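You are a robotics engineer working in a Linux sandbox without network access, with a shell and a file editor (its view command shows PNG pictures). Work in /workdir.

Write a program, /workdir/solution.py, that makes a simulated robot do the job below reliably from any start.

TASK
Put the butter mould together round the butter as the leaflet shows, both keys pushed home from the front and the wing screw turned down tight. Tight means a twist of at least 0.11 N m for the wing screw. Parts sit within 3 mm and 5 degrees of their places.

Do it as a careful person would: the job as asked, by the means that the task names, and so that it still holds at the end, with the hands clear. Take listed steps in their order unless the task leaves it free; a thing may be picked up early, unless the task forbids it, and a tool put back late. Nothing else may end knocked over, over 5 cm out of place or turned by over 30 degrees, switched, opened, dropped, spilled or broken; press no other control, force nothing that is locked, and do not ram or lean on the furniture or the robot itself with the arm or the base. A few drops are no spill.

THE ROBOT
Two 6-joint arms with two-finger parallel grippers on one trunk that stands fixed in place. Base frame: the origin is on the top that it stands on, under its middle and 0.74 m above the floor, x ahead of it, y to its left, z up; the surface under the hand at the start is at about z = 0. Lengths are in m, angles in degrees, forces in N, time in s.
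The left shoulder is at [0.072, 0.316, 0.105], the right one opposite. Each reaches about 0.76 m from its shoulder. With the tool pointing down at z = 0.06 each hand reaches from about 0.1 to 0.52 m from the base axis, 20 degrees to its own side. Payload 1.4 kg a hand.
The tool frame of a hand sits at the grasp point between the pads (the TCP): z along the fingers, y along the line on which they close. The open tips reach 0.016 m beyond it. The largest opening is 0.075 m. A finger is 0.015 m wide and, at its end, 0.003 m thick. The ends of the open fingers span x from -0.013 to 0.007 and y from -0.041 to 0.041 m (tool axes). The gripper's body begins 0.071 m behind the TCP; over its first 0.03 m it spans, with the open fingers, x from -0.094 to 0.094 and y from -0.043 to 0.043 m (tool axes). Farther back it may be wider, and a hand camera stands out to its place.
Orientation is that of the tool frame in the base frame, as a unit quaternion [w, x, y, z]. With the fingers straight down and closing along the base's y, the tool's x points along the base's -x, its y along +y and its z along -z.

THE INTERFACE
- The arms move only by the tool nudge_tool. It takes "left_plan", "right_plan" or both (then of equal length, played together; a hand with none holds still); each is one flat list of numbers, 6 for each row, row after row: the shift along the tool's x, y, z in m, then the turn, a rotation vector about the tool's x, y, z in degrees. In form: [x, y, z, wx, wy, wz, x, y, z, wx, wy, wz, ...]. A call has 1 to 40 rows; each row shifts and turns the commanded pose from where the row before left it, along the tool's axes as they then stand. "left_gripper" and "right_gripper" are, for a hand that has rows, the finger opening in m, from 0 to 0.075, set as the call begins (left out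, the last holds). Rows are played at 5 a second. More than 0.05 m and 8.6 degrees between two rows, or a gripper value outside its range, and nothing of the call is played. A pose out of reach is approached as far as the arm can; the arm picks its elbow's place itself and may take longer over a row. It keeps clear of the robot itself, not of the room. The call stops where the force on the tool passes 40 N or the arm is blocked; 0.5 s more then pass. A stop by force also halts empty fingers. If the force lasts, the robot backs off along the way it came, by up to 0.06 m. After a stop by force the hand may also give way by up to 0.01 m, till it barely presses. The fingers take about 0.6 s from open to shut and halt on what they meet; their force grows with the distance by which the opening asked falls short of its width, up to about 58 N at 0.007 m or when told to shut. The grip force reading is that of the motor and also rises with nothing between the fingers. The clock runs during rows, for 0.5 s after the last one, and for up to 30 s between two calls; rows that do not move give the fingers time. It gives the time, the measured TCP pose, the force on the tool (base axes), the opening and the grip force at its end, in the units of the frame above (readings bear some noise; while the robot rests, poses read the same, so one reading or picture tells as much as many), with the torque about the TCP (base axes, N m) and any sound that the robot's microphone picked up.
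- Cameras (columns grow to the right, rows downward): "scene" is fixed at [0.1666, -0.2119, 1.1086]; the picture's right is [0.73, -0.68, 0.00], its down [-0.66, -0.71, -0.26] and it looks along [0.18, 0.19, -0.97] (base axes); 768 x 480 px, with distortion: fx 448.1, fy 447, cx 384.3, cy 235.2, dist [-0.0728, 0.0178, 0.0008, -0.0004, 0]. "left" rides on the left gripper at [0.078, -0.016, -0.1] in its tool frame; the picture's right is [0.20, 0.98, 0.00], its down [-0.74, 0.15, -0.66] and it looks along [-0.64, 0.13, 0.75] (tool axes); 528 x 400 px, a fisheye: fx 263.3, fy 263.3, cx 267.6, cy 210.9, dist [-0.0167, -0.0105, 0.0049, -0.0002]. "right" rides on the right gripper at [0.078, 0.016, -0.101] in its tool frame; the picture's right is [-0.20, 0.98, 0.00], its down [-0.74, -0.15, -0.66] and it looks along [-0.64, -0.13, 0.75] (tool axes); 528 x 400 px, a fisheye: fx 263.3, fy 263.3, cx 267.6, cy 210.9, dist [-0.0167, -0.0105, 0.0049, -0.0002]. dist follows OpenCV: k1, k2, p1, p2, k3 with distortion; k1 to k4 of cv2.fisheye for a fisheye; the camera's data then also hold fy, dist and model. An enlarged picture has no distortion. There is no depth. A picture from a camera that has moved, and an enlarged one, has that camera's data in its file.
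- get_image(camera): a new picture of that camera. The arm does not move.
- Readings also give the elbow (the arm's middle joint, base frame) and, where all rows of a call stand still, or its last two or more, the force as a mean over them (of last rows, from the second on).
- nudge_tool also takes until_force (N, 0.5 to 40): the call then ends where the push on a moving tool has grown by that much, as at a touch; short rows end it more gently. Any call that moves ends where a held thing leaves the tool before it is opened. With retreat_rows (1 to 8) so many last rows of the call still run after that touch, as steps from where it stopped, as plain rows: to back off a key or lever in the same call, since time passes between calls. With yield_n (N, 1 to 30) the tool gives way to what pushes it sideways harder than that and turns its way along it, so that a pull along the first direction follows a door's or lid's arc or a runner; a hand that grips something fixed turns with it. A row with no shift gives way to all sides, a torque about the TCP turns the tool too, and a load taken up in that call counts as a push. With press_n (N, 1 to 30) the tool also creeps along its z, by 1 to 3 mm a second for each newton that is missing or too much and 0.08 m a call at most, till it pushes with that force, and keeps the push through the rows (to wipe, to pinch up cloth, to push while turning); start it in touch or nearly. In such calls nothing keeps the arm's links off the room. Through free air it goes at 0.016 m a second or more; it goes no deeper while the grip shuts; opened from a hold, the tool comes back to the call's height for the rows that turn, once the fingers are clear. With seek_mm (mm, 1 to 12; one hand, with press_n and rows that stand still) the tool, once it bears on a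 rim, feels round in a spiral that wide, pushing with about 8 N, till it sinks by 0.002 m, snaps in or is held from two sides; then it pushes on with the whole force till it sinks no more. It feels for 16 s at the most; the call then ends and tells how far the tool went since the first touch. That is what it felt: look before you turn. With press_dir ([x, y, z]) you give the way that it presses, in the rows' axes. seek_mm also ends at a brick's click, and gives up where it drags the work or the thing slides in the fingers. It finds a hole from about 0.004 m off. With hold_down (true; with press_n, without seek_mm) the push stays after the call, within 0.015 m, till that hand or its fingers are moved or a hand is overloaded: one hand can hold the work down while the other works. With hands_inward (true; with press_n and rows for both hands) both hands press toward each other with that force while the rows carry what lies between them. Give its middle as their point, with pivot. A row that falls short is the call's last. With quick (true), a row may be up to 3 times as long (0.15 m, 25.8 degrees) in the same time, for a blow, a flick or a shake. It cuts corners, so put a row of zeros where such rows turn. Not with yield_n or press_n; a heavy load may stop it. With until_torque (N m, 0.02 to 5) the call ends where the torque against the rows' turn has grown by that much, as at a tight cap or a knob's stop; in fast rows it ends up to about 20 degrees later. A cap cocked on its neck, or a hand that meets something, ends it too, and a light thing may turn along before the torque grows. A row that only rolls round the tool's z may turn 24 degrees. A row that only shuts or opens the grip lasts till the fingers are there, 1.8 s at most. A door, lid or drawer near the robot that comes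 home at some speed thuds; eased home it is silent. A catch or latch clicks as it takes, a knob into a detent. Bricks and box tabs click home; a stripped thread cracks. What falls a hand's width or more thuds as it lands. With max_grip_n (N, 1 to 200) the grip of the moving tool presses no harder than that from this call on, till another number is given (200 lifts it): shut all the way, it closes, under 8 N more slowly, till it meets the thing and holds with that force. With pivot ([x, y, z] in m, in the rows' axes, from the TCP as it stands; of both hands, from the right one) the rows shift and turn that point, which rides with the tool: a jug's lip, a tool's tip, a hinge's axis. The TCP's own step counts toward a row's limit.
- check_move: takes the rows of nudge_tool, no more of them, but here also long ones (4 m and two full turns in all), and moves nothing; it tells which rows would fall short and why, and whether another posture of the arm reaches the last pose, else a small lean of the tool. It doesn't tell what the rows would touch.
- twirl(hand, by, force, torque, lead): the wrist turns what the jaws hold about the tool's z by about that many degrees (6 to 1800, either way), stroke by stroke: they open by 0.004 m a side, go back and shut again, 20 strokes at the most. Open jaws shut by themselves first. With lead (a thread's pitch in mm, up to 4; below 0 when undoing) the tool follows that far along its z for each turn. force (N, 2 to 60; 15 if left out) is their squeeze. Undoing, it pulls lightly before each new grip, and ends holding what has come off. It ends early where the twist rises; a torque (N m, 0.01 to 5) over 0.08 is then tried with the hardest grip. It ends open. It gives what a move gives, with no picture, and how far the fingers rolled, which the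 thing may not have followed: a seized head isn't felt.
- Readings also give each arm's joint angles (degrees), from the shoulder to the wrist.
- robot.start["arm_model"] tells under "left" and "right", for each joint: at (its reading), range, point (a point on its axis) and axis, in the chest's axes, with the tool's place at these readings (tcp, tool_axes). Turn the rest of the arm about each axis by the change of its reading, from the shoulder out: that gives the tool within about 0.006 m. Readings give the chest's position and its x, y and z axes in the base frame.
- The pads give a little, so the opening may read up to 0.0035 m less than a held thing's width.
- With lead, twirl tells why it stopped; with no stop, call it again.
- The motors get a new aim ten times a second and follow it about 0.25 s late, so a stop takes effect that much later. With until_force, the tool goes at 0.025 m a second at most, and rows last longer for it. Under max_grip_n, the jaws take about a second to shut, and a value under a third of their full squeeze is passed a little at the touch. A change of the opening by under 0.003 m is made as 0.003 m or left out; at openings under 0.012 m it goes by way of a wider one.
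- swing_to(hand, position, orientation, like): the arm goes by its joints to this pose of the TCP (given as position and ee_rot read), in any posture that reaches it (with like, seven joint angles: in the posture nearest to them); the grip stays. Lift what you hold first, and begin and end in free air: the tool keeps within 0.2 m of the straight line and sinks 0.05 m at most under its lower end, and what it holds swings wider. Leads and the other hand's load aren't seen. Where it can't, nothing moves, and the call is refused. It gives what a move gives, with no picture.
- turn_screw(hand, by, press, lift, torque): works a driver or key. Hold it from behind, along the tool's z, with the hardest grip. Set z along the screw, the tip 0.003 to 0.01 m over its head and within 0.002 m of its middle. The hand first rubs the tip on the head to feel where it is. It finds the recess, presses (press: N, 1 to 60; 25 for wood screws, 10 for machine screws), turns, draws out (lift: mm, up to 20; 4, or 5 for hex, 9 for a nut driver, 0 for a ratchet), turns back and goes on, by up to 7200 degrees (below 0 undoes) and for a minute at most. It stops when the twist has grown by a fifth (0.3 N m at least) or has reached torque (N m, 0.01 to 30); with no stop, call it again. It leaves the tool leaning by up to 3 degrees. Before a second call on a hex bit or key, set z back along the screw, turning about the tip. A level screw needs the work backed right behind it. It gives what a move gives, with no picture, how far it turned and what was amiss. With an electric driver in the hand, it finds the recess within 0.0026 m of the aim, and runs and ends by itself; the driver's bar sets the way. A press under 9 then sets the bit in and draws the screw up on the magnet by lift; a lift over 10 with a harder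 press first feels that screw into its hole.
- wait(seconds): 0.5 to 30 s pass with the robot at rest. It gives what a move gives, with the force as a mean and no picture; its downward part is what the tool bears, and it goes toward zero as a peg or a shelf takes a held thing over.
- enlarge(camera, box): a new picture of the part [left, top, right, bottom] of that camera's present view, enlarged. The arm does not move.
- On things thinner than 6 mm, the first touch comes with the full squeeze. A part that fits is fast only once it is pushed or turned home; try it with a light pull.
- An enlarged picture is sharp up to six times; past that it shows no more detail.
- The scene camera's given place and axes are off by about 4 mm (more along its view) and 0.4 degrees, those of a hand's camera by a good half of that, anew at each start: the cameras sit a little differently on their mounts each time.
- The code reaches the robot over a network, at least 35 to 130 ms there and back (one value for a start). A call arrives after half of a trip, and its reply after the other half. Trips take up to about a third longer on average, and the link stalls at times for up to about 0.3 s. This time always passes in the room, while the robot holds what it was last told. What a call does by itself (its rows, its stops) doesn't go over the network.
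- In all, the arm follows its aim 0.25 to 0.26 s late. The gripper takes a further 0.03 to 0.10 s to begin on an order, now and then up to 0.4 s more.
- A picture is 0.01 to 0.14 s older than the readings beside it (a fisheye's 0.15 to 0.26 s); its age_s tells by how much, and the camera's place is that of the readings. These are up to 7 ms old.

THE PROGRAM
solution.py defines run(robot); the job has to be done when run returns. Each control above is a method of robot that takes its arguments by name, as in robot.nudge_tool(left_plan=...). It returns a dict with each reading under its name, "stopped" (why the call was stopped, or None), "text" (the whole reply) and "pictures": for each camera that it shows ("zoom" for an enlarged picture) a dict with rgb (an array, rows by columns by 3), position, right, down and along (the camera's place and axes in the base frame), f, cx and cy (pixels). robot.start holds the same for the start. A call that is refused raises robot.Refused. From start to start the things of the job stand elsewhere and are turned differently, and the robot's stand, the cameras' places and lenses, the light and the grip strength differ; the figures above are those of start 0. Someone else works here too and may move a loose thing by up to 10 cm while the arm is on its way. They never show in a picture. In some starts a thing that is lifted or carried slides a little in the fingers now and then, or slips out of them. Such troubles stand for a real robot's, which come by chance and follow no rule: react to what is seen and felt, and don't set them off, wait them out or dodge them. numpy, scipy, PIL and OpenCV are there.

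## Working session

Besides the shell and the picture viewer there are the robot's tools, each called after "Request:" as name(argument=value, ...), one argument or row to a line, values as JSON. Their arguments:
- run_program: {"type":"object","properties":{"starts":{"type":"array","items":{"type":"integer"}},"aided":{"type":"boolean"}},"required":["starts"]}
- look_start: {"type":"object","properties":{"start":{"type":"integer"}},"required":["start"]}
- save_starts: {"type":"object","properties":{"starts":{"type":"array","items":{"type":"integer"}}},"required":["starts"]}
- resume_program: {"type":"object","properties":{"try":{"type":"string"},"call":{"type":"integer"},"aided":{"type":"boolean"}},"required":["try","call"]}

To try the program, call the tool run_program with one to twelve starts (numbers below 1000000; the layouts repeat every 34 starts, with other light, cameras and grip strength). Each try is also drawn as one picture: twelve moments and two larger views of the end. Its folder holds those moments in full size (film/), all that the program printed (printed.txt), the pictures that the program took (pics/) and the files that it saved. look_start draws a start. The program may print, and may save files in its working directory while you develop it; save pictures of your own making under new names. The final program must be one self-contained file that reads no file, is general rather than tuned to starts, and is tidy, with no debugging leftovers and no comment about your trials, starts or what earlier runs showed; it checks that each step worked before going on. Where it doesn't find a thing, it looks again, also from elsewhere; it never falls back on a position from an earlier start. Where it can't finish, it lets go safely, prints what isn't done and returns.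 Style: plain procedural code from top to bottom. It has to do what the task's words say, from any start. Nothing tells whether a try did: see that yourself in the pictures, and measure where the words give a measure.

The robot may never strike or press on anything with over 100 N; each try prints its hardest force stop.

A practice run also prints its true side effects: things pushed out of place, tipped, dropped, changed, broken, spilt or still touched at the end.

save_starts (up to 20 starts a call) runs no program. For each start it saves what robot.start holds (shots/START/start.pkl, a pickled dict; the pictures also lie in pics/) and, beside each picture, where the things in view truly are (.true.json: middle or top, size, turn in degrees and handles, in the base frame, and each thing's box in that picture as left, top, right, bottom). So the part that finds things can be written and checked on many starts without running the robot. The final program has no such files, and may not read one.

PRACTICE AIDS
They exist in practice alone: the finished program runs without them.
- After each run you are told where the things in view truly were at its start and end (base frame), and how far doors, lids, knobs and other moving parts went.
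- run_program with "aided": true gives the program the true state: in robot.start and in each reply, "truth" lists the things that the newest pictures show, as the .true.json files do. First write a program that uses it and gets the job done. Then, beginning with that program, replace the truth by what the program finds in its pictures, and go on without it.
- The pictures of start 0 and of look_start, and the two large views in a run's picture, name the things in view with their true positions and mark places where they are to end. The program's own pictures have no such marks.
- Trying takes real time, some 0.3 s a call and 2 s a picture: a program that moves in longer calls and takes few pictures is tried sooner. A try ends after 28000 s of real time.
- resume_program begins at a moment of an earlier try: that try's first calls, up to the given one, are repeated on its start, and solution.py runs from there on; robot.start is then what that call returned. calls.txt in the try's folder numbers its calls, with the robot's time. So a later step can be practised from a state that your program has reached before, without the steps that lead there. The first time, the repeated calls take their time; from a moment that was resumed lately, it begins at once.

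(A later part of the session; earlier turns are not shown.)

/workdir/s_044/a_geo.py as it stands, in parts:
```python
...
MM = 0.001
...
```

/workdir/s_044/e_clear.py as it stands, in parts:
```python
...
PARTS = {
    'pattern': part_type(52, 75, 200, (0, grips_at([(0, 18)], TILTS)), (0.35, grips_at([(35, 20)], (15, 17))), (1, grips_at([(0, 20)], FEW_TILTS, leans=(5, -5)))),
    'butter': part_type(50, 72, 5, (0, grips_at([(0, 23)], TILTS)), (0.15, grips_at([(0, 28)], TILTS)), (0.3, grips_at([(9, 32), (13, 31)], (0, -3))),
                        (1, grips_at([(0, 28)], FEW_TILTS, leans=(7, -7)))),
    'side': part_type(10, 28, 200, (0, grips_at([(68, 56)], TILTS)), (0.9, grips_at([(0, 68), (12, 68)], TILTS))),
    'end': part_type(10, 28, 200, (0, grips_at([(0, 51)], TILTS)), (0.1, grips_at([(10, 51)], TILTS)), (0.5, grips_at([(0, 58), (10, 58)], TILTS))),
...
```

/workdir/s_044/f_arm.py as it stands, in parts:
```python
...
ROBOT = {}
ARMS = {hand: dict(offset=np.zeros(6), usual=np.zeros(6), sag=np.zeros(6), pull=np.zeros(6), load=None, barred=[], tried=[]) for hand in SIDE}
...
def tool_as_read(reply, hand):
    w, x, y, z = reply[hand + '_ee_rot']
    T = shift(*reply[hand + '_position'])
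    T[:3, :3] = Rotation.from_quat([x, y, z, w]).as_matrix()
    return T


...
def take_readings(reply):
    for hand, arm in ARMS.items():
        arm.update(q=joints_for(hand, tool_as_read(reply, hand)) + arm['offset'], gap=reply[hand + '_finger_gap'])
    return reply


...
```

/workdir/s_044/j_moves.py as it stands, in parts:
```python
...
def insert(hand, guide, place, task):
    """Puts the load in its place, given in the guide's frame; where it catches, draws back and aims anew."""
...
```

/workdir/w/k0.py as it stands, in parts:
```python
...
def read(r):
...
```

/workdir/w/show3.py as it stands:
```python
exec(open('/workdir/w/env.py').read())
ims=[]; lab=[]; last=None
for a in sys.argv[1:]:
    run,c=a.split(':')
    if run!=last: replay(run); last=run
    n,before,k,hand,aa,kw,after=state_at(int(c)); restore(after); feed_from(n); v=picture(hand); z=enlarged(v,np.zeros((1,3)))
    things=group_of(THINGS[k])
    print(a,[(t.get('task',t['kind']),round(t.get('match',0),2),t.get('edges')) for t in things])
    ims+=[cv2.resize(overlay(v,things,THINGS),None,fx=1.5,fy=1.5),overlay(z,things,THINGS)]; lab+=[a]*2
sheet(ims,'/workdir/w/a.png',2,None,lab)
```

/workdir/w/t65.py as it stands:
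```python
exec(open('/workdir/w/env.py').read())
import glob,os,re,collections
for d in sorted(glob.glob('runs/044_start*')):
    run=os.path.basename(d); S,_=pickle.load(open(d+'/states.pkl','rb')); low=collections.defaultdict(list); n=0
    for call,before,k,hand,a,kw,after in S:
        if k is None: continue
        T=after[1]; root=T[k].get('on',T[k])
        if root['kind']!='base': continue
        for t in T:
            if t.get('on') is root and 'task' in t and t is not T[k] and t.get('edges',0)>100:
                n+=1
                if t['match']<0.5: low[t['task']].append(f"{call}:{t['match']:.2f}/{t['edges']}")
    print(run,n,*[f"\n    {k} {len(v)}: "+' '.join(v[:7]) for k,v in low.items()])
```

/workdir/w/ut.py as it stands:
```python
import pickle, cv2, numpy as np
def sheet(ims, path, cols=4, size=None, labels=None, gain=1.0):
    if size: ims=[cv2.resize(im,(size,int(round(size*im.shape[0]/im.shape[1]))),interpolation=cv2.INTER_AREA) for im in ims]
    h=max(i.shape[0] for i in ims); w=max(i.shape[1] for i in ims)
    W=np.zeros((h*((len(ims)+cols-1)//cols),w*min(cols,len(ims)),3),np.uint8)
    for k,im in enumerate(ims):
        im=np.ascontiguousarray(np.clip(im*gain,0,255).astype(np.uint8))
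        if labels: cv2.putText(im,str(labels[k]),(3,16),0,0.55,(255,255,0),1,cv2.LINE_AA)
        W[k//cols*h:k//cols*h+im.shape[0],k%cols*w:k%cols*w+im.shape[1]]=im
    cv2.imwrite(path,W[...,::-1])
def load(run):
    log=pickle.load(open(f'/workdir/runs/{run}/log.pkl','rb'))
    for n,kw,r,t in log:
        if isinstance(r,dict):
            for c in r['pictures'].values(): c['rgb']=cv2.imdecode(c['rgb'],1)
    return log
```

View /workdir/w/a.png

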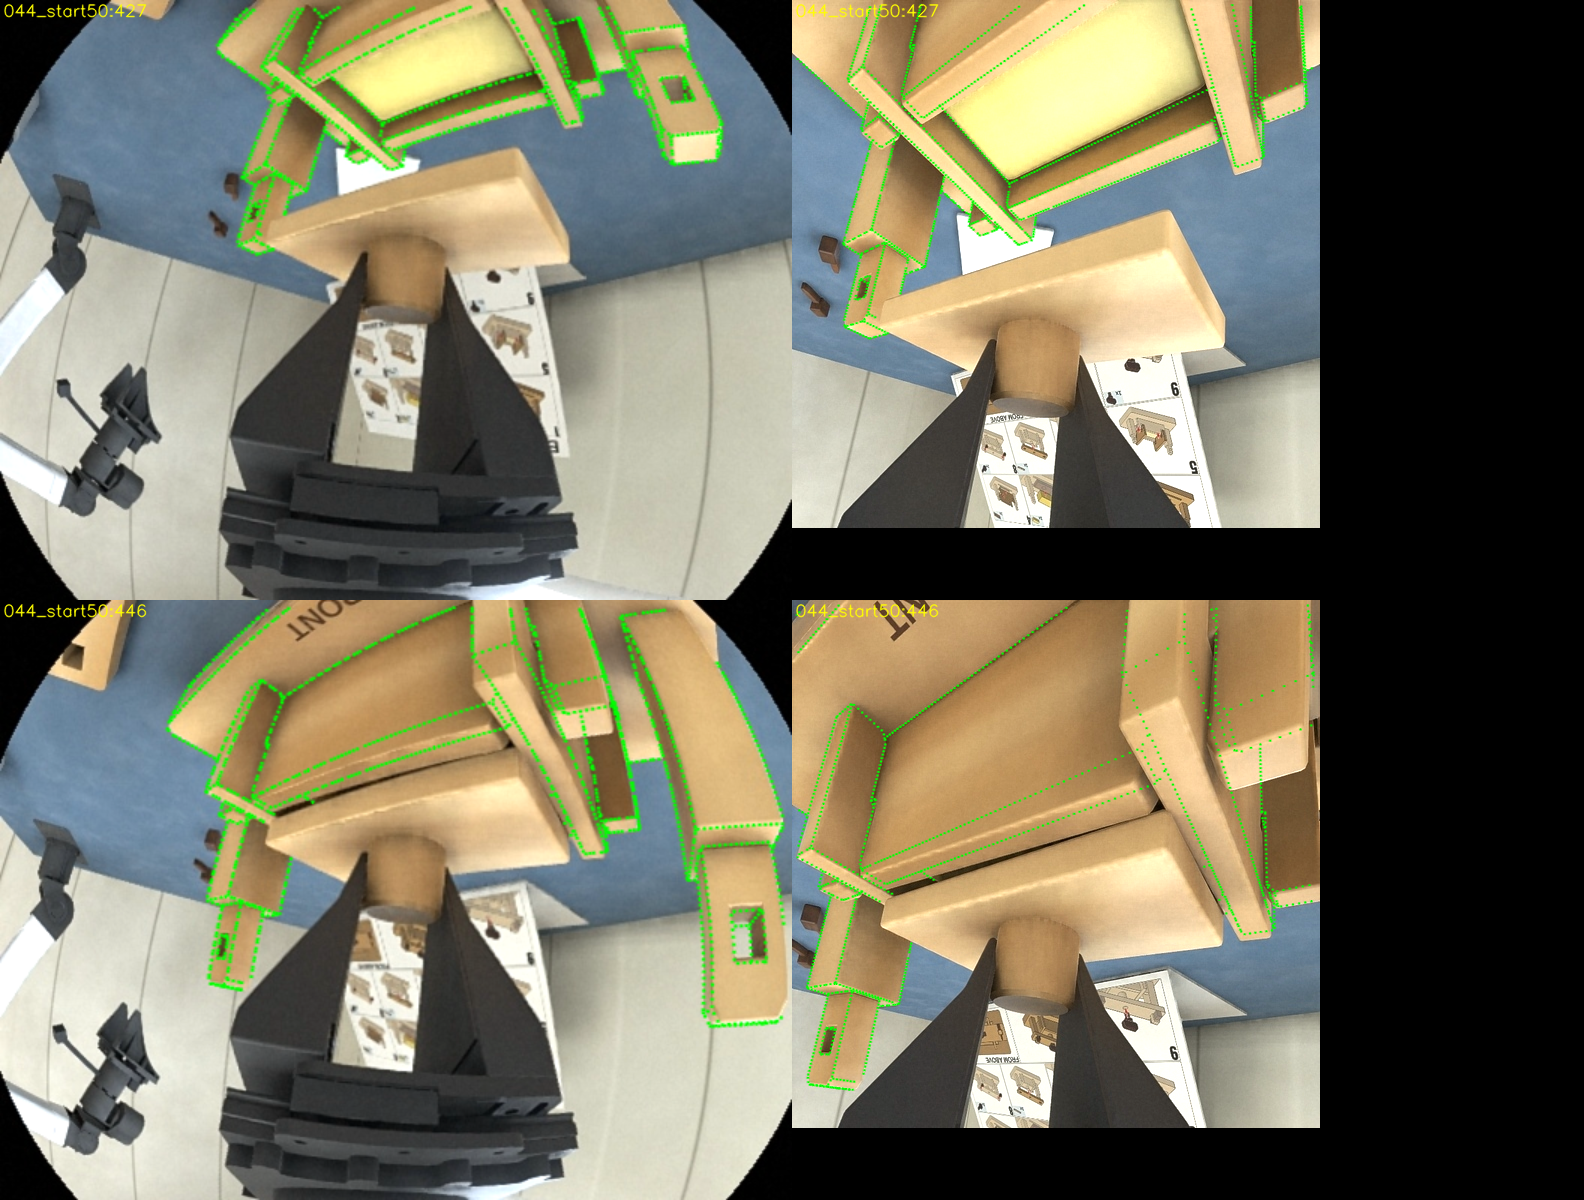

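```bash
cd /workdir; python3 w/t65.py 2>&1 | cut -c1-200; python3 w/show3.py 044_start50:262 044_start50:1027
```

```text
044_start36 233
044_start42 182 
    butter 4: 500:0.45/115 503:0.47/110 507:0.43/112 520:0.48/117 
    front side 2: 812:0.47/109 815:0.48/110 
    pressing block 1: 965:0.44/132
044_start44 182
044_start48 182
044_start49 159 
    butter 1: 352:0.49/113
044_start50 208 
    front side 25: 295:0.49/268 302:0.49/276 338:0.49/251 355:0.41/258 426:0.38/179 430:0.30/376 437:0.29/343 
    second end board 13: 430:0.30/229 437:0.29/229 445:0.30/245 452:0.29/245 459:0.33/245 466:0.33/245 473:0.33/246
044_start52 136 
    butter 1: 489:0.49/102 
    back side 3: 551:0.46/210 555:0.26/378 970:0.11/207 
    second end board 2: 555:0.30/141 970:0.04/195 
    front side 5: 592:0.38/170 954:0.48/144 957:0.49/142 960:0.49/144 970:0.13/278 
    pressing block 4: 954:0.47/184 957:0.48/183 960:0.49/180 970:0.14/276 
    first end board 1: 970:0.26/123
044_start53 8
044_start54 156
044_start55 15 
    pattern block 1: 293:0.48/103
044_start56 175 
    pressing block 1: 1054:0.46/151
044_start57 157 
    butter 5: 456:0.40/112 459:0.44/115 463:0.43/108 466:0.42/111 480:0.43/111
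044_start50:262 [('base', np.float64(0.73), 1153), ('butter', np.float64(0.66), 78), ('pattern block', np.float64(0.68), 64), ('back side', np.float64(0.6), 77), ('side', np.float64(0.82), 235)]
044_start50:1027 [('base', np.float64(0.84), 1511), ('bridge bar', np.float64(0.85), 296), ('butter', np.float64(0.0), 0), ('pattern block', np.float64(0.0), 0), ('pressing block', np.float64(0.0), 0), ('first end board', np.float64(0.68), 28), ('second end board', np.float64(0.87), 145), ('back side', np.float64(0.86), 95), ('front side', np.float64(0.7), 61), ('wing screw', np.float64(0.79), 280), ('first key', np.float64(0.8), 52), ('second key', np.float64(0.84), 184)]
```

View /workdir/w/a.png

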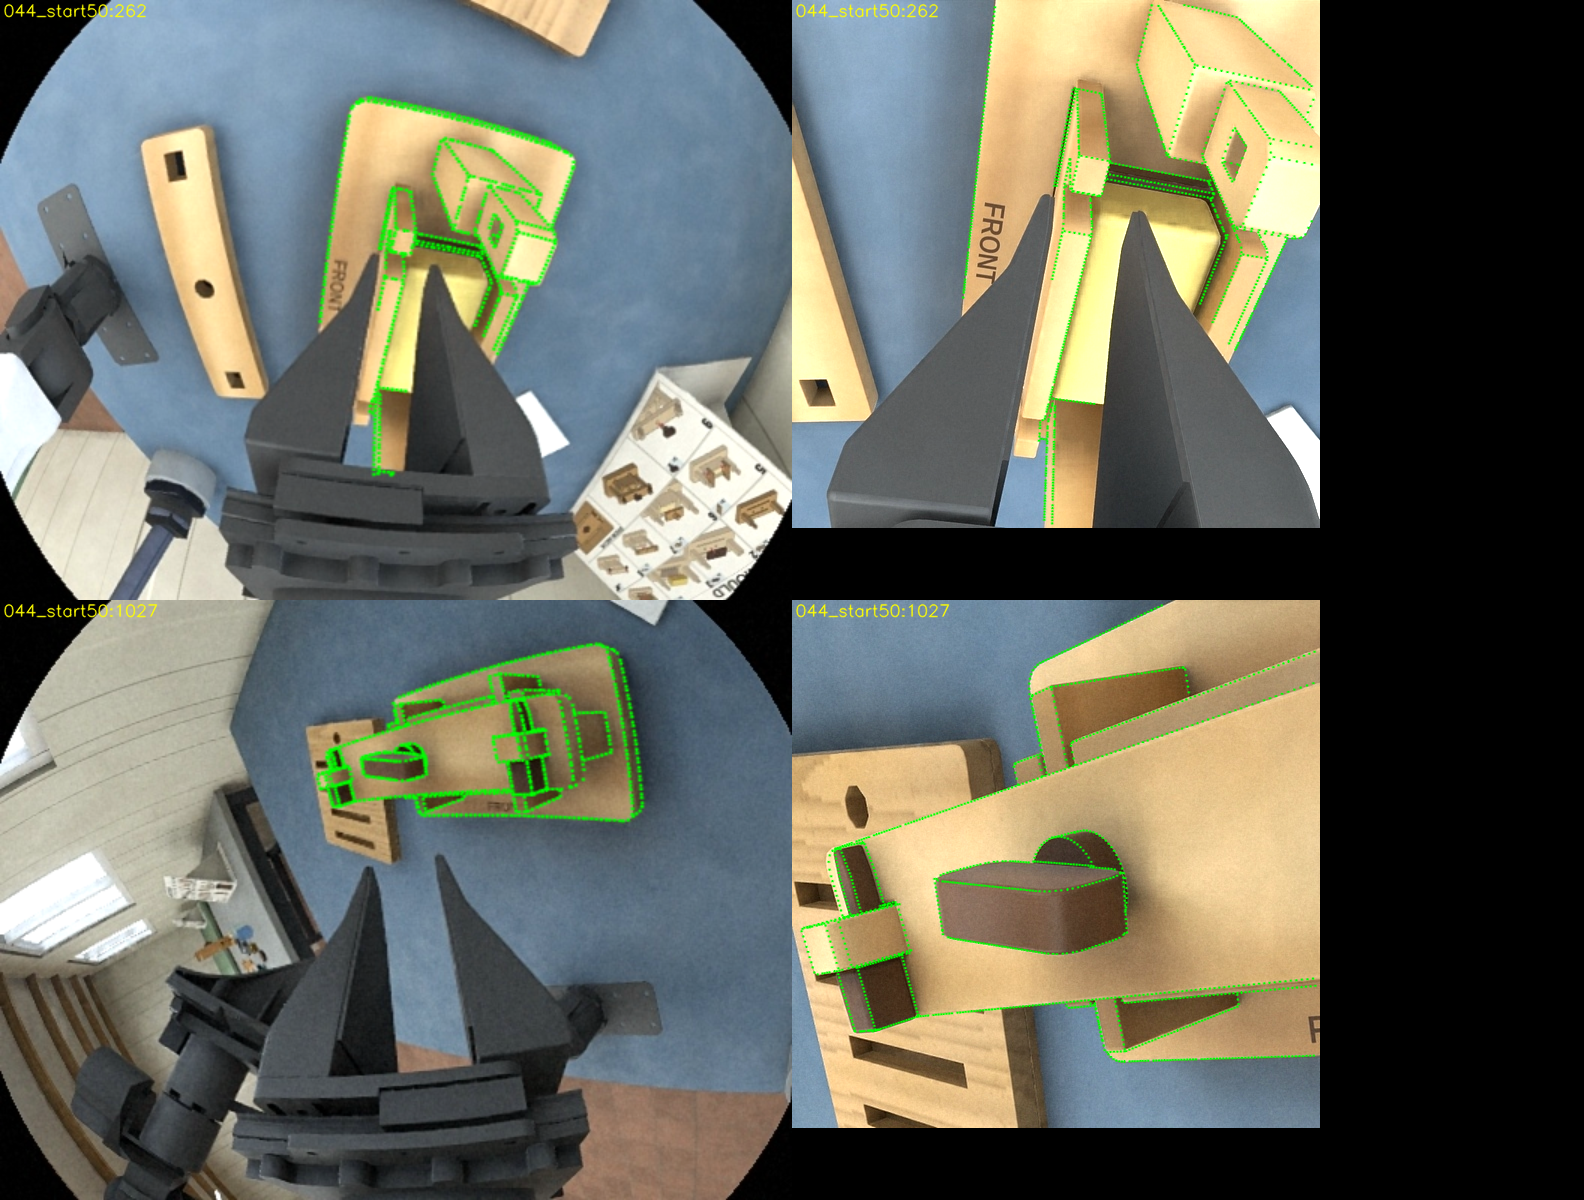

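```bash
cd /workdir; cat > /tmp/e1.py <<'E'
import sys; sys.path.insert(0,'w'); from ed import ed
# A: grips by opening
ed('e_clear',
'''def part_type(width, opening, force, *ranked):
    """Grips come with a cost; those that cost 1 or more lean or lie off the middle, and only serve to bring a part within better reach."""''',
'''def part_type(width, opening, closed, *ranked):
    """The fingers open to opening and shut to closed: all the way on wood, only just past the touch on butter.

    Grips come with a cost; those that cost 1 or more lean or lie off the middle, and only serve to bring a part within better reach."""''',
'opening=opening * MM, force=force, grips','opening=opening * MM, closed=closed * MM, grips',
"part_type(52, 75, 200,","part_type(52, 75, 0,","part_type(50, 72, 5,","part_type(50, 72, 47.2,",
"'side': part_type(10, 28, 200,","'side': part_type(10, 28, 0,","'end': part_type(10, 28, 200,","'end': part_type(10, 28, 0,",
"part_type(25.8, 46, 200,","part_type(25.8, 46, 0,","part_type(54, 75, 200,","part_type(54, 75, 0,","part_type(14, 36, 200,","part_type(14, 36, 0,","part_type(50, 72, 200,","part_type(50, 72, 0,",
"force=200, grips=grips","closed=0.0, grips=grips",
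"(-2, -2), (5.5, 5.5))","(-2, -2), (3.2, 3.2))")
ed('f_arm',
"gap=reply[hand + '_finger_gap'])","gap=reply[hand + '_finger_gap'], squeeze=reply[hand + '_gripper_force'])",
'''def set_fingers(hand, opening, force=200):
    play(hand, [ARMS[hand]['aim']], opening, max_grip_n=force)''',
'''def set_fingers(hand, opening):
    play(hand, [ARMS[hand]['aim']], opening)''',
"def play(hand, path, opening=None, **options):","def play(hand, path, opening=None):",
'''    if opening is not None:
        options[hand + '_gripper'] = float(opening)
''','''    options = {} if opening is None else {hand + '_gripper': float(opening)}
''',
'''    try:
        take_readings(ROBOT['robot'].swing_to(hand=hand, position=T[:3, 3].tolist(), orientation=[float(w), float(x), float(y), float(z)]))
    except ROBOT['robot'].Refused:
        pass
    ARMS[hand]['command'] = T
''','''    try:
        reply = take_readings(ROBOT['robot'].swing_to(hand=hand, position=T[:3, 3].tolist(), orientation=[float(w), float(x), float(y), float(z)]))
        ARMS[hand]['command'] = tool_as_read(reply, hand) if reply['stopped'] else T
    except ROBOT['robot'].Refused:
        ARMS[hand]['command'] = T
''')
ed('j_moves',
'''def shut(hand, width, force):
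    """Shuts the fingers on something this wide; a gentle grip first closes only a little beyond the touch."""
    if force < 10:
        set_fingers(hand, width - 0.0025, force)
    for _ in range(4):
        before = ARMS[hand]['gap']
        set_fingers(hand, 0, force)
''','''def shut(hand, width, closed=0.0):
    """Shuts the fingers on something this wide; for a gentle grip they first halt just short of it."""
    if closed:
        set_fingers(hand, width + 0.004)
    for _ in range(4):
        before = ARMS[hand]['gap']
        set_fingers(hand, closed)
''',
"shut(hand, kind['width'], kind['force'])","shut(hand, kind['width'], kind['closed'])",
"shut(hand, PARTS['screw']['width'], 200)","shut(hand, PARTS['screw']['width'])",
"else 0.0239, 200)","else 0.0239)")
ed('k_recover',
'''            set_fingers(hand, 0, arm['grip']['force'])
            if arm['gap'] < max(arm['grip']['width'] - 0.007, 0.003):
''','''            play(hand, [arm['aim']] * 3)
            if arm['squeeze'] < 2 or arm['gap'] < max(arm['grip']['width'] - 0.007, 0.003):
''',
"    for attempt in range(6):\n        try:","    for attempt in range(8):\n        try:")
E
python3 /tmp/e1.py; grep -n "play(" s/*.py | grep -v "^s/z_log" | cut -c1-170; cat w/t60.py; python3 - <<'E'
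exec(open('/workdir/w/env.py').read())
import glob,os
for d in sorted(glob.glob('runs/04[34]_start*')):
    L=pickle.load(open(d+'/log.pkl','rb'))
    for i,(n,kw,r,t) in enumerate(L):
        if isinstance(r,dict) and r.get('stopped') and 'left the tool' in r['stopped']:
            h='left' if 'left hand' in r['stopped'] else 'right'
            print(d,i,n,[(round(x[2][h+'_finger_gap']*1e3,1),x[2][h+'_gripper_force']) for x in L[i-1:i+4] if isinstance(x[2],dict) and h+'_finger_gap' in x[2]])
E
```

```text
s/f_arm.py:88:def play(hand, path, opening=None):
s/f_arm.py:142:    play(hand, paced(hand, upright_enough(hand, poses), speed))
s/f_arm.py:162:    play(hand, paced(hand, [ARMS[hand]['aim'], *way, last[0]]) + last[1:], opening)
s/f_arm.py:172:    play(hand, [ARMS[hand]['aim']], opening)
s/f_arm.py:218:        play(hand, paced(hand, [ARMS[hand]['aim'], *way, q]), opening)
s/j_moves.py:361:    play(hand, [arm['aim'], *first_turn(forward(hand, arm['aim']))])
s/j_moves.py:376:        reading = play(hand, [q[k]])[hand + '_wrist_torque'][2]
s/j_moves.py:398:            play(hand, [*back, back[-1]])
s/j_moves.py:432:    play(hand, paced(hand, [arm['aim'], *q[1:]], 0.06))
s/j_moves.py:435:        play(hand, [arm['aim']] * 2)
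s/j_moves.py:437:    play(hand, [arm['q']] * 2)
s/k_recover.py:164:            play(hand, [arm['aim']] * 3)
exec(open('/workdir/w/env.py').read())
import glob,os
for d in sorted(glob.glob('runs/0[34]*_start*')):
    run=os.path.basename(d)
    if not os.path.exists(d+'/log.pkl') or run<'036': continue
    try: log=load(run)
    except Exception as e: continue
    R=[(k,n,kw,r) for k,(n,kw,r,t) in enumerate(log) if isinstance(r,dict) and 'left_finger_gap' in r and n not in('get_image','enlarge')]
    for i,(k,n,kw,r) in enumerate(R):
        if n=='nudge_tool' and kw.get('max_grip_n',200)<10:
            h='left' if 'left_plan' in kw else 'right'
            if kw[h+'_gripper']==0: continue
            T=tool_as_read(r,h)
            print(run,k,h[0],f"z{T[2,3]*1000:.0f} zz{T[2,2]:.2f} xz{T[2,0]:.2f} from {R[i-1][3][h+'_finger_gap']*1000:.1f}",' '.join(f"| {R[j][3]['t']-R[j-1][3]['t']:.1f}s {R[j][3][h+'_finger_gap']*1000:.1f}/{R[j][3][h+'_gripper_force']:.1f}" for j in range(i,min(i+4,len(R)))))
runs/044_start36 178 nudge_tool [(72.2, 0.0), (46.8, 10.4), (46.8, 11.0), (58.8, 0.1), (58.8, 0.0)]
runs/044_start36 179 swing_to [(46.8, 10.4), (46.8, 11.0), (58.8, 0.1), (58.8, 0.0), (58.8, 0.1)]
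runs/044_start42 545 nudge_tool [(23.1, 54.9), (0.0, 41.6), (0.0, 41.7), (0.0, 41.6), (0.0, 41.6)]
runs/044_start44 113 nudge_tool [(51.1, 52.3), (0.0, 26.7), (0.0, 26.8), (0.0, 26.8), (11.9, 0.0)]
runs/044_start44 202 nudge_tool [(47.2, 6.6), (32.0, 0.0), (19.8, 0.1), (5.8, 0.1), (18.0, 0.1)]
runs/044_start50 375 nudge_tool [(24.5, 54.6), (0.0, 41.8), (0.0, 42.5), (0.0, 41.5), (12.1, 0.1)]
runs/044_start52 281 nudge_tool [(9.0, 59.9), (0.0, 46.2), (0.0, 46.3), (0.0, 46.4), (12.0, 0.0)]
runs/044_start54 107 nudge_tool [(51.3, 53.1), (0.0, 26.2), (0.0, 26.6), (0.0, 26.3), (12.0, 0.1)]
runs/044_start54 230 nudge_tool [(72.2, 0.1), (47.1, 8.0), (47.1, 7.0), (59.1, 0.1), (59.1, 0.1)]
runs/044_start54 231 swing_to [(47.1, 8.0), (47.1, 7.0), (59.1, 0.1), (59.1, 0.1), (59.1, 0.0)]
runs/044_start55 132 nudge_tool [(51.1, 53.6), (0.0, 29.0), (0.0, 29.2), (0.0, 29.4), (12.1, 0.1)]
runs/044_start56 463 nudge_tool [(9.3, 53.1), (0.0, 39.0), (0.0, 38.6), (0.0, 38.7), (12.0, 0.2)]
runs/044_start56 715 nudge_tool [(53.5, 52.5), (9.3, 0.0), (0.0, 40.9), (0.0, 40.1), (12.0, 0.1)]
```

```bash
cd /workdir; cat w/calls.py; python3 w/calls.py 044_start36 174 184 | cut -c1-330; sed -n '/STEP butter/,/STEP back/p' runs/044_start36/trace.txt | cut -c1-160 | head -30
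```

```text
exec(open('/workdir/w/env.py').read())
log=load(sys.argv[1])
for k in range(int(sys.argv[2]),int(sys.argv[3])+1):
    n,kw,r,t=log[k]
    if n in('get_image','enlarge') or isinstance(r,str): print(k,n,r if isinstance(r,str) else ''); continue
    h=kw.get('hand') or ('left' if 'left_plan' in kw else 'right')
    print(k,n[:5],h[0],len(kw.get(h+'_plan',[]))//6,'g',kw.get(h+'_gripper'),kw.get('max_grip_n'),'t',r['t'],'p',np.round(np.array(r[h+'_position'])/MM),'gap',r[h+'_finger_gap'],'gf',r[h+'_gripper_force'],'F',r[h+'_wrist_force'],*[f'{a}={str(b)[:90]}' for a,b in r.items() if a not in("t","text","pictures","stopped") and "joints allow" not in a and not a.startswith(('left_','right_','chest')) ],(r['stopped'] or '')[:70])
174 nudge r 7 g None None t 251.0 p [ 431. -207.   56.] gap 0.0722 gf 0.1 F [-2.6, 0.1, 1.0] 
175 get_image 
176 enlarge 
177 nudge r 5 g None None t 252.8 p [ 431. -206.   35.] gap 0.0722 gf 0.0 F [-0.4, -0.6, 2.4] 
178 nudge r 1 g 0.0475 5 t 255.3 p [ 430. -207.   32.] gap 0.0468 gf 10.4 F [-1.6, -0.3, 1.8] stopped in row 1 (right hand)=the held thing left the tool; the commanded pose is now the measured one stopped in row 1 (right hand): the held thing left the tool; the comma
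179 swing r 0 g None None t 256.0 p [ 430. -206.   32.] gap 0.0468 gf 11.0 F [0.1, 0.0, -0.3] stopped (right hand)=the held thing left the tool; the commanded pose is now the measured one stopped (right hand): the held thing left the tool; the commanded pose
180 nudge r 1 g 0.058800000000000005 200 t 257.0 p [ 430. -206.   32.] gap 0.0588 gf 0.1 F [-0.3, -0.4, -0.1] 
181 nudge r 14 g None None t 260.4 p [ 431. -206.  197.] gap 0.0588 gf 0.0 F [0.0, -0.9, -2.9] 
182 swing r 0 g None None t 261.2 p [ 431. -206.  197.] gap 0.0588 gf 0.1 F [2.0, 0.8, -0.2] 
183 nudge r 19 g 0.07200000000000001 None t 265.6 p [ 432. -207.  109.] gap 0.0718 gf 0.0 F [0.4, 1.1, 0.8] 
184 get_image 
 166 STEP butter
 166 pick right butter (432.1,-196.1,5.0,64.0) grip [-13.   0.  31.] tilt -3 lean 0  up [0. 0. 1.]
 170   look r butter m0.83/255 w0.74 shift [-0.1  3.1  3.7]
 173   look r butter m0.84/284 w0.76 shift [-0.7  0.4 -0.6]
 176   look r butter m0.84/280 w0.77 shift [-0.3  0.1  0. ]
 178 STOPPED stopped in row 1 (right hand): the held thing left the tool; the commanded pose is now the measured one
 179 STOPPED stopped (right hand): the held thing left the tool; the commanded pose is now the measured one
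 179 TROUBLE play the right arm stopped: stopped in row 1 (right hand): the held thing left the tool; the commanded pose is now the measured one
 179 STEP recover
 181 STEP butter+
 181 pick right butter (430.3,-196.4,5.0,64.7) grip [-13.   0.  31.] tilt -3 lean 0  up [0. 0. 1.]
 185   look r butter m0.82/258 w0.73 shift [-1.5  1.   4. ]
 188   look r butter m0.85/284 w0.79 shift [-0.9  0.5 -0.3]
 191   look r butter m0.85/281 w0.78 shift [-0.1  0.1 -0.1]
 194   look r butter m0.85/282 w0.79 shift [-0.2 -0.1 -0.2]
 197   gap 48.5
 201   look r | load m0.84/216 slip [ 1.1 -0.1 -0.4] [-0.   0.2  0.1]
 201 insert butter
 205   look r base m0.78/542 w0.76 shift [ 1.8  5.1 -2.4] | load m0.83/215 off [  1.6   2.3 116. ] [11.7 -0.3 -0.1]
 209   look r base m0.85/953 w0.84 shift [ 2.   1.4 -3.4] | load m0.81/216 off [ 2.5 -3.8 12.5] [-1.9  0.1 -0.2]
 212   look r base m0.83/974 w0.82 shift [-0.   0.2 -0.3] | load m0.81/215 off [ 0.2 -0.1 22.8] [-0.2 -0.  -0.1]
 216   look r base m0.84/636 w0.83 shift [ 0.8 -0.7  0.7] | load m0.80/214 off [ 0.2 -1.1  5.5] [ 0.1 -0.2  0.2]
 219   look r base m0.83/730 w0.81 shift [ 0.8 -0.6 -0.6] | load m0.81/215 off [0.9 0.8 3.4] [ 0.1 -0.  -0.1]
 222   look r base m0.84/682 w0.83 shift [-0.4 -0.2 -0.1] | load m0.80/214 off [-0.6  1.1  5.9] [ 0.2 -0.1  0.2]
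 225   look r base m0.83/676 w0.82 shift [ 0.5 -0.6  0.1] | load m0.80/216 off [ 0.2 -0.4  3. ] [ 0.  -0.1 -0.2]
 228   look r base m0.83/702 w0.82 shift [-0.2 -0.2 -0.3] | load m0.80/216 off [-0.6  0.6  4.5] [-0. -0. -0.]
 231   look r base m0.83/705 w0.81 shift [ 0.3 -0.5 -0.2] | load m0.80/216 off [-0.2  0.8  1.8] [-0.   0.1  0.1]
 232   feed [-0.   0.6 -1.8]
 234   look r base m0.83/685 w0.82 shift [-0.2 -0.4 -0.6] | load m0.80/215 off [ 0.3 -0.2 -0.4] [-0.3 -0.1  0.1]
 239   look r butter m0.75/262 w0.79 shift [ 0.9 -0.1 -0.8] at (-0.8,-0.0,43.9,0.2)
```

```bash
cd /workdir; sed -n '/STEP bridge bar/,/STEP first key/p' runs/044_start52/trace.txt | cut -c1-150 | head -50; cat s/c_vision.py | sed -n '95,243p'
```

```text
 606 STEP bridge bar
 606 pick right bar (310.0,-350.0,0.0,180.0) grip [ 0.  0. 18.] tilt 0 lean 0  up [0. 0. 1.]
 612   look r bar m0.93/423 w0.92 shift [ 1.   0.3 -4.1]
 615   look r bar m0.89/418 w0.89 shift [ 0.2 -1.   0.2]
 618   look r bar m0.93/419 w0.90 shift [ 0.5 -0.4  0.5]
 620   gap 53.5
 624   look r | load m0.88/395 slip [ 0.7 -0.   0.5] [-0.   0.1  0.2]
 624 set_down (210.0,-225.0,0.0,-60.0)
 628   look r | load m0.89/384 slip [0.7 0.1 0.5] [-0.1  0.   0.1]
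 633 pick left bar (210.0,-225.0,0.0,-60.0) grip [ 0.  0. 18.] tilt -35 lean 0  up [0. 0. 1.]
 639   look l bar m0.95/287 w0.88 shift [-6.7 -4.7 -9.4]
 642   look l bar m0.89/355 w0.67 shift [-0.1 -0.1  0.6]
 644   gap 53.5
 648   look l | load m0.81/372 slip [ 0.2  0.1 -0.5] [ 0.1  0.1 -0.1]
 648 insert bridge bar
 652   look l base m0.72/233 w0.67 shift [2.9 5.  1. ] | load m0.71/382 off [-0.2 42.  61.9] [-0.4  1.  -2.3]
 655   look l base m0.79/222 w0.80 shift [ 0.9  1.1 -1.5] | load m0.72/381 off [-0.2 44.1 59.2] [ 0.2  0.8 -0.4]
 659   again l 0.68 w0.51
 661   look l base m0.67/274 w0.56 shift [ 0.4 -0.9  0.2] | load m0.71/383 off [ 0.6 44.6 46.9] [ 0.4  0.4 -0.6]
 664   look l base m0.67/277 w0.62 shift [ 0.6 -1.1  0.5] | load m0.71/381 off [ 0.1 45.9 46.8] [ 0.4  0.1 -0. ]
 673   wriggle True
 682   wriggle False
 682   feed [-3.2 -1.9 -4. ]
 686   look l | load m0.78/360 slip [-0.6  0.  -0.1] [0.2 4.2 0.1]
 689   again l 0.10 w0.10
 691   again l 0.12 w0.08
 693   look l base m0.20/60 w0.06 shift [ 3.5 13.8  8.8] | load m0.75/366 off [-15.6  35.8  53.4] [-1.1  5.7 -7.7]
 693 TROUBLE insert the base is not where it was
 693 STEP recover++
 695 found_at_home False
 695 search group
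 740   found None 13
 740 TROUBLE refind the base cannot be found
 740 STEP recover+++
 741 found_at_home False
 741 search group
 778   found None 12
 778 TROUBLE refind the base cannot be found
 778 STEP recover++++
 779 found_at_home False
 779 search group
 797   found ('(258.2,397.6,0.0,30.5)', np.float64(0.61)) 6
 797 STEP bridge bar+
 797 set_down (335.0,250.0,0.0,30.0) 0
 803   look l | load m0.85/370 slip [ 2.5 -0.1 -1.6] [-0.  -5.1  0.2]
 808 pick left bar (335.0,250.0,0.0,30.0) grip [ 0.  0. 18.] tilt 0 lean 0  up [0. 0. 1.]
 812   look l bar m0.93/419 w0.92 shift [ 2.9  2.  -2. ]
 815   look l bar m0.94/423 w0.94 shift [ 0.1 -0.6  0.2]
 818   look l bar m0.94/414 w0.93 shift [ 0.6 -0.  -0. ]
 821   look l bar m0.94/423 w0.93 shift [ 0.7 -0.2  0.1]
    u, v = (uv[..., 0] + 0.5).astype(int), (uv[..., 1] + 0.5).astype(int)
    return maps[k, np.clip(v, 0, maps.shape[1] - 1), np.clip(u, 0, maps.shape[2] - 1)] / 255


def edges_across(image, uv, normals, reach):
    """The places and strengths of the four strongest edges along each normal."""
    s = np.arange(-reach - 2, reach + 3, dtype=np.float32)
    profile = 0
    for aside in (-2, 0, 2):
        xy = np.float32(uv[:, None] + normals[:, None] * s[:, None] + aside * (normals[:, ::-1] * (1, -1))[:, None])
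        profile = profile + cv2.remap(image, xy[..., 0], xy[..., 1], cv2.INTER_LINEAR, borderMode=cv2.BORDER_REPLICATE) / 3
    slope = norm(np.atleast_3d(profile[:, 2:] - profile[:, :-2]))
    a, b, c = slope[:, :-2], slope[:, 1:-1], slope[:, 2:]
    peaks, places = np.where((b >= a) & (b > c), b, 0), s[2:-2] + 0.5 * (a - c) / np.minimum(a - 2 * b + c, -1e-6)
    best = np.argsort(-peaks, 1)[:, :4]
    return np.take_along_axis(places, best, 1), np.take_along_axis(peaks, best, 1)


# ---------------------------------------------------------------- fitting the shapes to pictures

def covers(view, scene):
    """All that can hide something in this picture, as prisms with their pose."""
    found = [(SHAPES[thing['kind']]['prisms'], thing['pose']) for thing in scene]
    return found + [(prisms, view['pose'] @ T) for prisms, T in view['grippers']]


def in_sight(view, points, scene, owner=None):
    """Which points the camera sees; a point that is sunk a little in another thing than its owner still counts."""
    free, eye = in_picture(view, pixels(view, points)), view['pose'][:3, 3]
    for prisms, T in covers(view, scene):
        if free.any():
            lead = 0 if owner and T is owner['pose'] else 4 * MM
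            free[free] = ~hidden(prisms, apply(inv(T), points[free] + lead * unit(eye - points[free])), apply(inv(T), eye))
    return free


def outline(view, thing, scene, spacing):
    """The thing's edges as the picture should show them: pixels, normals, and how a twist moves them."""
    body, T, C = SHAPES.get(thing['kind'], FINGER), thing['pose'], view['pose']
    to_eye = apply(inv(T), C[:3, 3]) - body['points']
    rim = ((body['n1'] * to_eye).sum(1) > 0) != ((body['n2'] * to_eye).sum(1) > 0)
    middle, across = body['n1'] + body['n2'], np.cross(body['along'], to_eye)
    facing = unit(np.where(rim[:, None], across * np.sign((across * middle).sum(1))[:, None], middle))
    rounded = body['points'] + body['bevel'][:, None] * (facing - middle / (1 + (body['n1'] * body['n2']).sum(1))[:, None])
    points = apply(T, rounded * (1, thing.get('squeezed', 1), 1))
    uv = pixels(view, points)
    tangent = pixels(view, points + 1.5 * MM * body['along'] @ T[:3, :3].T) - uv
    spaced = np.diff(np.floor(np.cumsum(np.minimum(norm(tangent) / spacing, 1))), prepend=0) > 0
    too_fine = body['printed'] & (view['f'] * MM < 2.5 * norm(to_eye))
    i = np.flatnonzero(spaced & (rim | ~(body['smooth'] | (body['colour'] == 'butter'))) & ~too_fine & in_picture(view, uv))
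    i = i[in_sight(view, apply(T, body['points'][i] + 0.2 * MM * body['outward'][i]), scene, thing)]
    points, uv = points[i], uv[i]
    slope = np.stack([pixels(view, points + 1e-5 * e) - uv for e in np.eye(3)], -1) / 1e-5
    return dict(view=view, thing=thing, uv=uv, normals=unit(tangent[i, ::-1] * (-1, 1)), scale=view['f'] / norm(points - C[:3, 3]),
                butter=thing['kind'] == 'butter', motion=np.concatenate([slope, np.cross(points[:, None], slope)], -1))


def freedom(T, shifts, turns):
    """Twists, as columns, for shifts (mm) along and turns (degrees) about the axes of T."""
    spread = np.r_[np.multiply(shifts, MM), np.multiply(turns, DEG)]
    R = T[:3, :3]
    return (np.block([[R, skew(T[:3, 3]) @ R], [np.zeros((3, 3)), R]]) * spread)[:, spread > 0]


def sliding(thing, shifts, turns):
    return freedom(shift(*thing['pose'][:3, 3]), (shifts, shifts, 0), (0, 0, turns))


def together(items, twists):
    return [(item, twists) for item in items]


def fit(views, fitted, scene, doubts, blurs=(), tolerances=(3, 1.5, 0.8, 0.5)):
    """Moves cameras and things till the edges of the fitted things match the pictures.

    Each doubt is a list of (view or thing, twists of one standard deviation), moved by the same unknowns. With blurs a
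    random search comes first. Each fitted thing is rated; the unknowns are returned, doubt by doubt."""
    ends = np.cumsum([doubt[0][1].shape[1] for doubt in doubts])
    items = {id(item): item for item in views + fitted + [item for doubt in doubts for item, _ in doubt]}
    moves = {key: np.zeros((6, ends[-1])) for key in items}
    for doubt, end in zip(doubts, ends):
        for item, twists in doubt:
            moves[id(item)][:, end - twists.shape[1]:end] += twists
    x = np.zeros(ends[-1])
    for tolerance in ([None] if blurs else []) + list(tolerances):
        terms = [outline(view, thing, scene, 5 if tolerance else 9) for view in views for thing in fitted]
        terms = [term for term in terms if len(term['uv']) > 3]
        for term in terms:
            term['slope'] = term['motion'] @ (moves[id(term['thing'])] - moves[id(term['view'])])
        step = refining_step(terms, x, tolerance) if tolerance or not terms else searching_step(terms, len(x), blurs)
        x += step
        for key, item in items.items():
            item['pose'] = screw_motion(moves[key] @ step) @ item['pose']
    for thing in fitted:
        rate(thing, [term for term in terms if term['thing'] is thing])
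    rate(fitted[0], [term for term in terms if term['thing'] is fitted[0] or term['thing'].get('on') is fitted[0]])
    return np.split(x, ends[:-1])


def rate(thing, terms):
    """Notes how many of its edges show, how well they match, and how well those match that hold it in the weakest direction."""
    weights = np.concatenate([term['weight'] for term in terms] + [np.zeros(5)])
    across = [np.einsum('ni,nij->nj', term['normals'], term['motion'][..., :2]) / term['scale'][:, None] for term in terms]
    holds = (np.vstack(across + [np.zeros((5, 2))]) @ disc(1, corners=16).T)**2
    thing.update(edges=len(weights) - 5, match=weights.mean(), weakest=((weights @ holds + 3) / (holds.sum(0) + 5)).min())


def stands_out(thing, views, scene):
    """How much better the pictures are explained with this thing than without: its own edges have to show, those behind it must not."""
    def merits(view, things, among):
        terms = [outline(view, each, among, 5) for each in things if each['kind'] != 'leaflet']
        return np.concatenate([edge_support(edge_maps(view, 3, t['butter']), t['uv'], t['normals']) - 0.3 for t in terms] + [[]])

    own = np.concatenate([merits(view, [thing], scene + [thing]) for view in views])
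    behind = sum(merits(view, scene, scene).sum() - merits(view, scene, scene + [thing]).sum() for view in views)
    return (own.sum() - behind) / (len(own) + 10)


def searching_step(terms, unknowns, blurs):
    rng = np.random.default_rng(0)
    slopes = np.concatenate([term['slope'].reshape(-1, unknowns) for term in terms])
    strength, directions = np.linalg.eigh(slopes.T @ slopes / len(slopes))
    tries = rng.normal(size=(900, unknowns)) * (np.arange(900) > 0)[:, None]
    for blur in blurs:
        score = sum(edge_support(edge_maps(t['view'], blur, t['butter']), t['uv'] + np.moveaxis(t['slope'] @ tries.T, 2, 0), t['normals']).sum(1) for t in terms)
        best = tries[np.argsort(0.004 * (tries**2).sum(1) - score / (len(slopes) / 2))[:30]]
        jitter = np.minimum(0.5, 0.25 * blur / np.sqrt(np.abs(strength) + 1e-9))
        tries = np.repeat(best, 30, 0) + (rng.normal(size=tries.shape) * jitter) @ directions.T
        tries[::30] = best
    return best[0]


def refining_step(terms, x, tolerance):
    for term in terms:
        image = image_of(term['view'], term['butter'])
        term['places'], term['powers'] = edges_across(image, term['uv'], term['normals'], int(3 * tolerance + 3))
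        term['rate'] = np.einsum('ni,nip->np', term['normals'], term['slope'])
    step = np.zeros(len(x))
    for _ in range(6):
        H, g = np.eye(len(x)), -(x + step)
        for term in terms:
            spread = np.hypot(min(tolerance, term['thing'].get('leash', tolerance)), (0.4 if term['butter'] else 0.15) * MM * term['scale'])
            misses = term['places'] - (term['rate'] @ step)[:, None]
            good = term['powers']**2 / (term['powers']**2 + 0.06**2) * np.exp(-0.5 * (misses / (1.5 * spread[:, None]))**2)
            term['weight'] = good.max(1)
            weighted = term['rate'].T * term['weight'] / (3 * spread)**2
            H, g = H + weighted @ term['rate'], g + weighted @ misses[np.arange(len(good)), good.argmax(1)]
        step = step + np.linalg.solve(H, g)
    return step
```

```bash
cd /workdir; python3 w/calls.py 044_start52 664 692 | cut -c1-130
```

```text
664 enlarge 
665 nudge l 8 g None None t 777.3 p [305. 276. 172.] gap 0.0535 gf 60.2 F [1.9, 0.2, 1.3] 
666 nudge l 7 g None None t 779.3 p [305. 276. 173.] gap 0.0535 gf 59.5 F [2.2, 0.4, 2.2] 
667 nudge l 4 g None None t 780.6 p [305. 275. 169.] gap 0.0535 gf 60.0 F [3.4, 1.5, 5.4] 
668 nudge l 1 g None None t 781.4 p [305. 277. 169.] gap 0.0535 gf 59.6 F [0.1, -2.1, 3.2] 
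669 nudge l 2 g None None t 782.3 p [306. 276. 167.] gap 0.0535 gf 59.7 F [-2.9, 1.7, 0.2] 
670 nudge l 2 g None None t 783.3 p [306. 278. 167.] gap 0.0535 gf 60.6 F [-1.6, -4.1, 2.5] 
671 nudge l 2 g None None t 784.2 p [304. 276. 167.] gap 0.0535 gf 59.6 F [4.0, 1.4, 4.2] 
672 nudge l 2 g None None t 785.2 p [305. 277. 167.] gap 0.0535 gf 60.2 F [1.9, -2.6, 4.7] 
673 nudge l 3 g None None t 786.3 p [305. 276. 165.] gap 0.0535 gf 60.2 F [-1.7, 3.3, -2.4] 
674 nudge l 4 g None None t 787.7 p [305. 277. 162.] gap 0.0535 gf 60.3 F [0.7, -1.3, 4.4] 
675 nudge l 1 g None None t 788.4 p [305. 278. 162.] gap 0.0535 gf 59.9 F [1.1, -2.7, 2.4] 
676 nudge l 2 g None None t 789.4 p [305. 276. 161.] gap 0.0535 gf 59.9 F [-3.1, 2.1, -1.1] 
677 nudge l 2 g None None t 790.3 p [305. 277. 161.] gap 0.0535 gf 60.4 F [-4.0, -2.3, 2.4] 
678 nudge l 2 g None None t 791.5 p [305. 276. 162.] gap 0.0535 gf 60.0 F [3.6, 2.7, -0.9] 
679 nudge l 2 g None None t 792.4 p [305. 278. 161.] gap 0.0535 gf 59.9 F [1.0, -5.0, 4.8] 
680 nudge l 3 g None None t 793.6 p [305. 276. 161.] gap 0.0535 gf 59.1 F [-4.1, 3.1, -1.8] 
681 nudge l 3 g None None t 794.7 p [305. 278. 162.] gap 0.0535 gf 59.9 F [-1.6, -3.8, 4.1] 
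682 nudge l 3 g None None t 795.9 p [305. 276. 161.] gap 0.0535 gf 59.8 F [4.7, 2.2, 2.4] 
683 nudge l 3 g None None t 797.0 p [304. 279. 164.] gap 0.0535 gf 60.1 F [-1.6, 2.8, -8.8] 
684 nudge l 3 g None None t 798.2 p [299. 277. 166.] gap 0.0535 gf 59.6 F [-3.1, 2.0, -15.6] 
685 get_image 
686 enlarge 
687 nudge l 8 g None None t 800.6 p [273. 306. 170.] gap 0.0535 gf 59.7 F [4.2, -0.9, -5.0] 
688 get_image 
689 enlarge 
690 get_image 
691 enlarge 
692 get_image 
```

```bash
cd /workdir; cat > w/t66.py <<'E'
exec(open('/workdir/w/env.py').read())
import glob,os,re,collections
out=collections.defaultdict(list)
for d in sorted(glob.glob('runs/04[034]_start*')):
    L=pickle.load(open(d+'/log.pkl','rb')); kind=None
    for line in open(d+'/trace.txt'):
        w=line.split()
        if w[1]=='pick': kind,h=w[3],w[2]
        elif w[1]=='gap' and kind:
            n=int(w[0]); 
            try:
                z=[L[k][2][h+'_position'][2] for k in (n,n+1,n+2)]
                out[kind].append((round((z[1]-z[0])*1e3,1),round((z[2]-z[1])*1e3,1),L[n+1][2][h+'_wrist_force'][2],os.path.basename(d),n))
            except Exception as e: pass
            kind=None
for k,v in out.items(): v.sort(); print(k,len(v),v[:3],np.median([x[0] for x in v]))
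E
python3 w/t66.py
```

```text
pattern 44 [(2.4, -0.3, -0.8, '044_start57', 189), (14.6, 42.5, -2.1, '044_start48', 123), (14.9, 40.8, -2.2, '044_start42', 146)] 20.4
butter 35 [(12.8, 36.5, -3.3, '044_start49', 171), (13.2, 38.3, -4.5, '040_start15', 194), (15.5, 36.7, -3.5, '044_start53', 253)] 19.4
side 48 [(7.7, 80.7, -2.7, '040_start6', 334), (14.9, 80.3, -4.4, '044_start50', 225), (16.6, 77.5, -1.7, '044_start36', 305)] 19.75
end 32 [(17.3, 39.6, -2.8, '040_start4', 522), (17.8, 75.8, -2.4, '044_start54', 439), (18.4, 74.4, -3.4, '040_start0', 561)] 20.9
press 19 [(11.6, 39.2, -3.2, '044_start52', 544), (12.0, 39.1, -5.6, '044_start54', 486), (14.4, 34.9, -2.9, '044_start42', 663)] 19.3
bar 37 [(11.0, 42.9, -4.6, '044_start56', 709), (12.2, 34.6, -4.0, '044_start49', 542), (12.8, 35.1, -3.8, '044_start52', 644)] 19.3
key 39 [(-0.8, 20.8, -1.0, '044_start56', 868), (13.0, 38.5, -3.2, '044_start48', 629), (14.6, 41.0, -2.4, '044_start50', 643)] 20.5
screw 20 [(13.4, 35.5, -3.1, '040_start4', 892), (16.7, 77.3, -2.2, '044_start49', 721), (16.8, 40.6, -2.6, '044_start56', 1020)] 19.35
```

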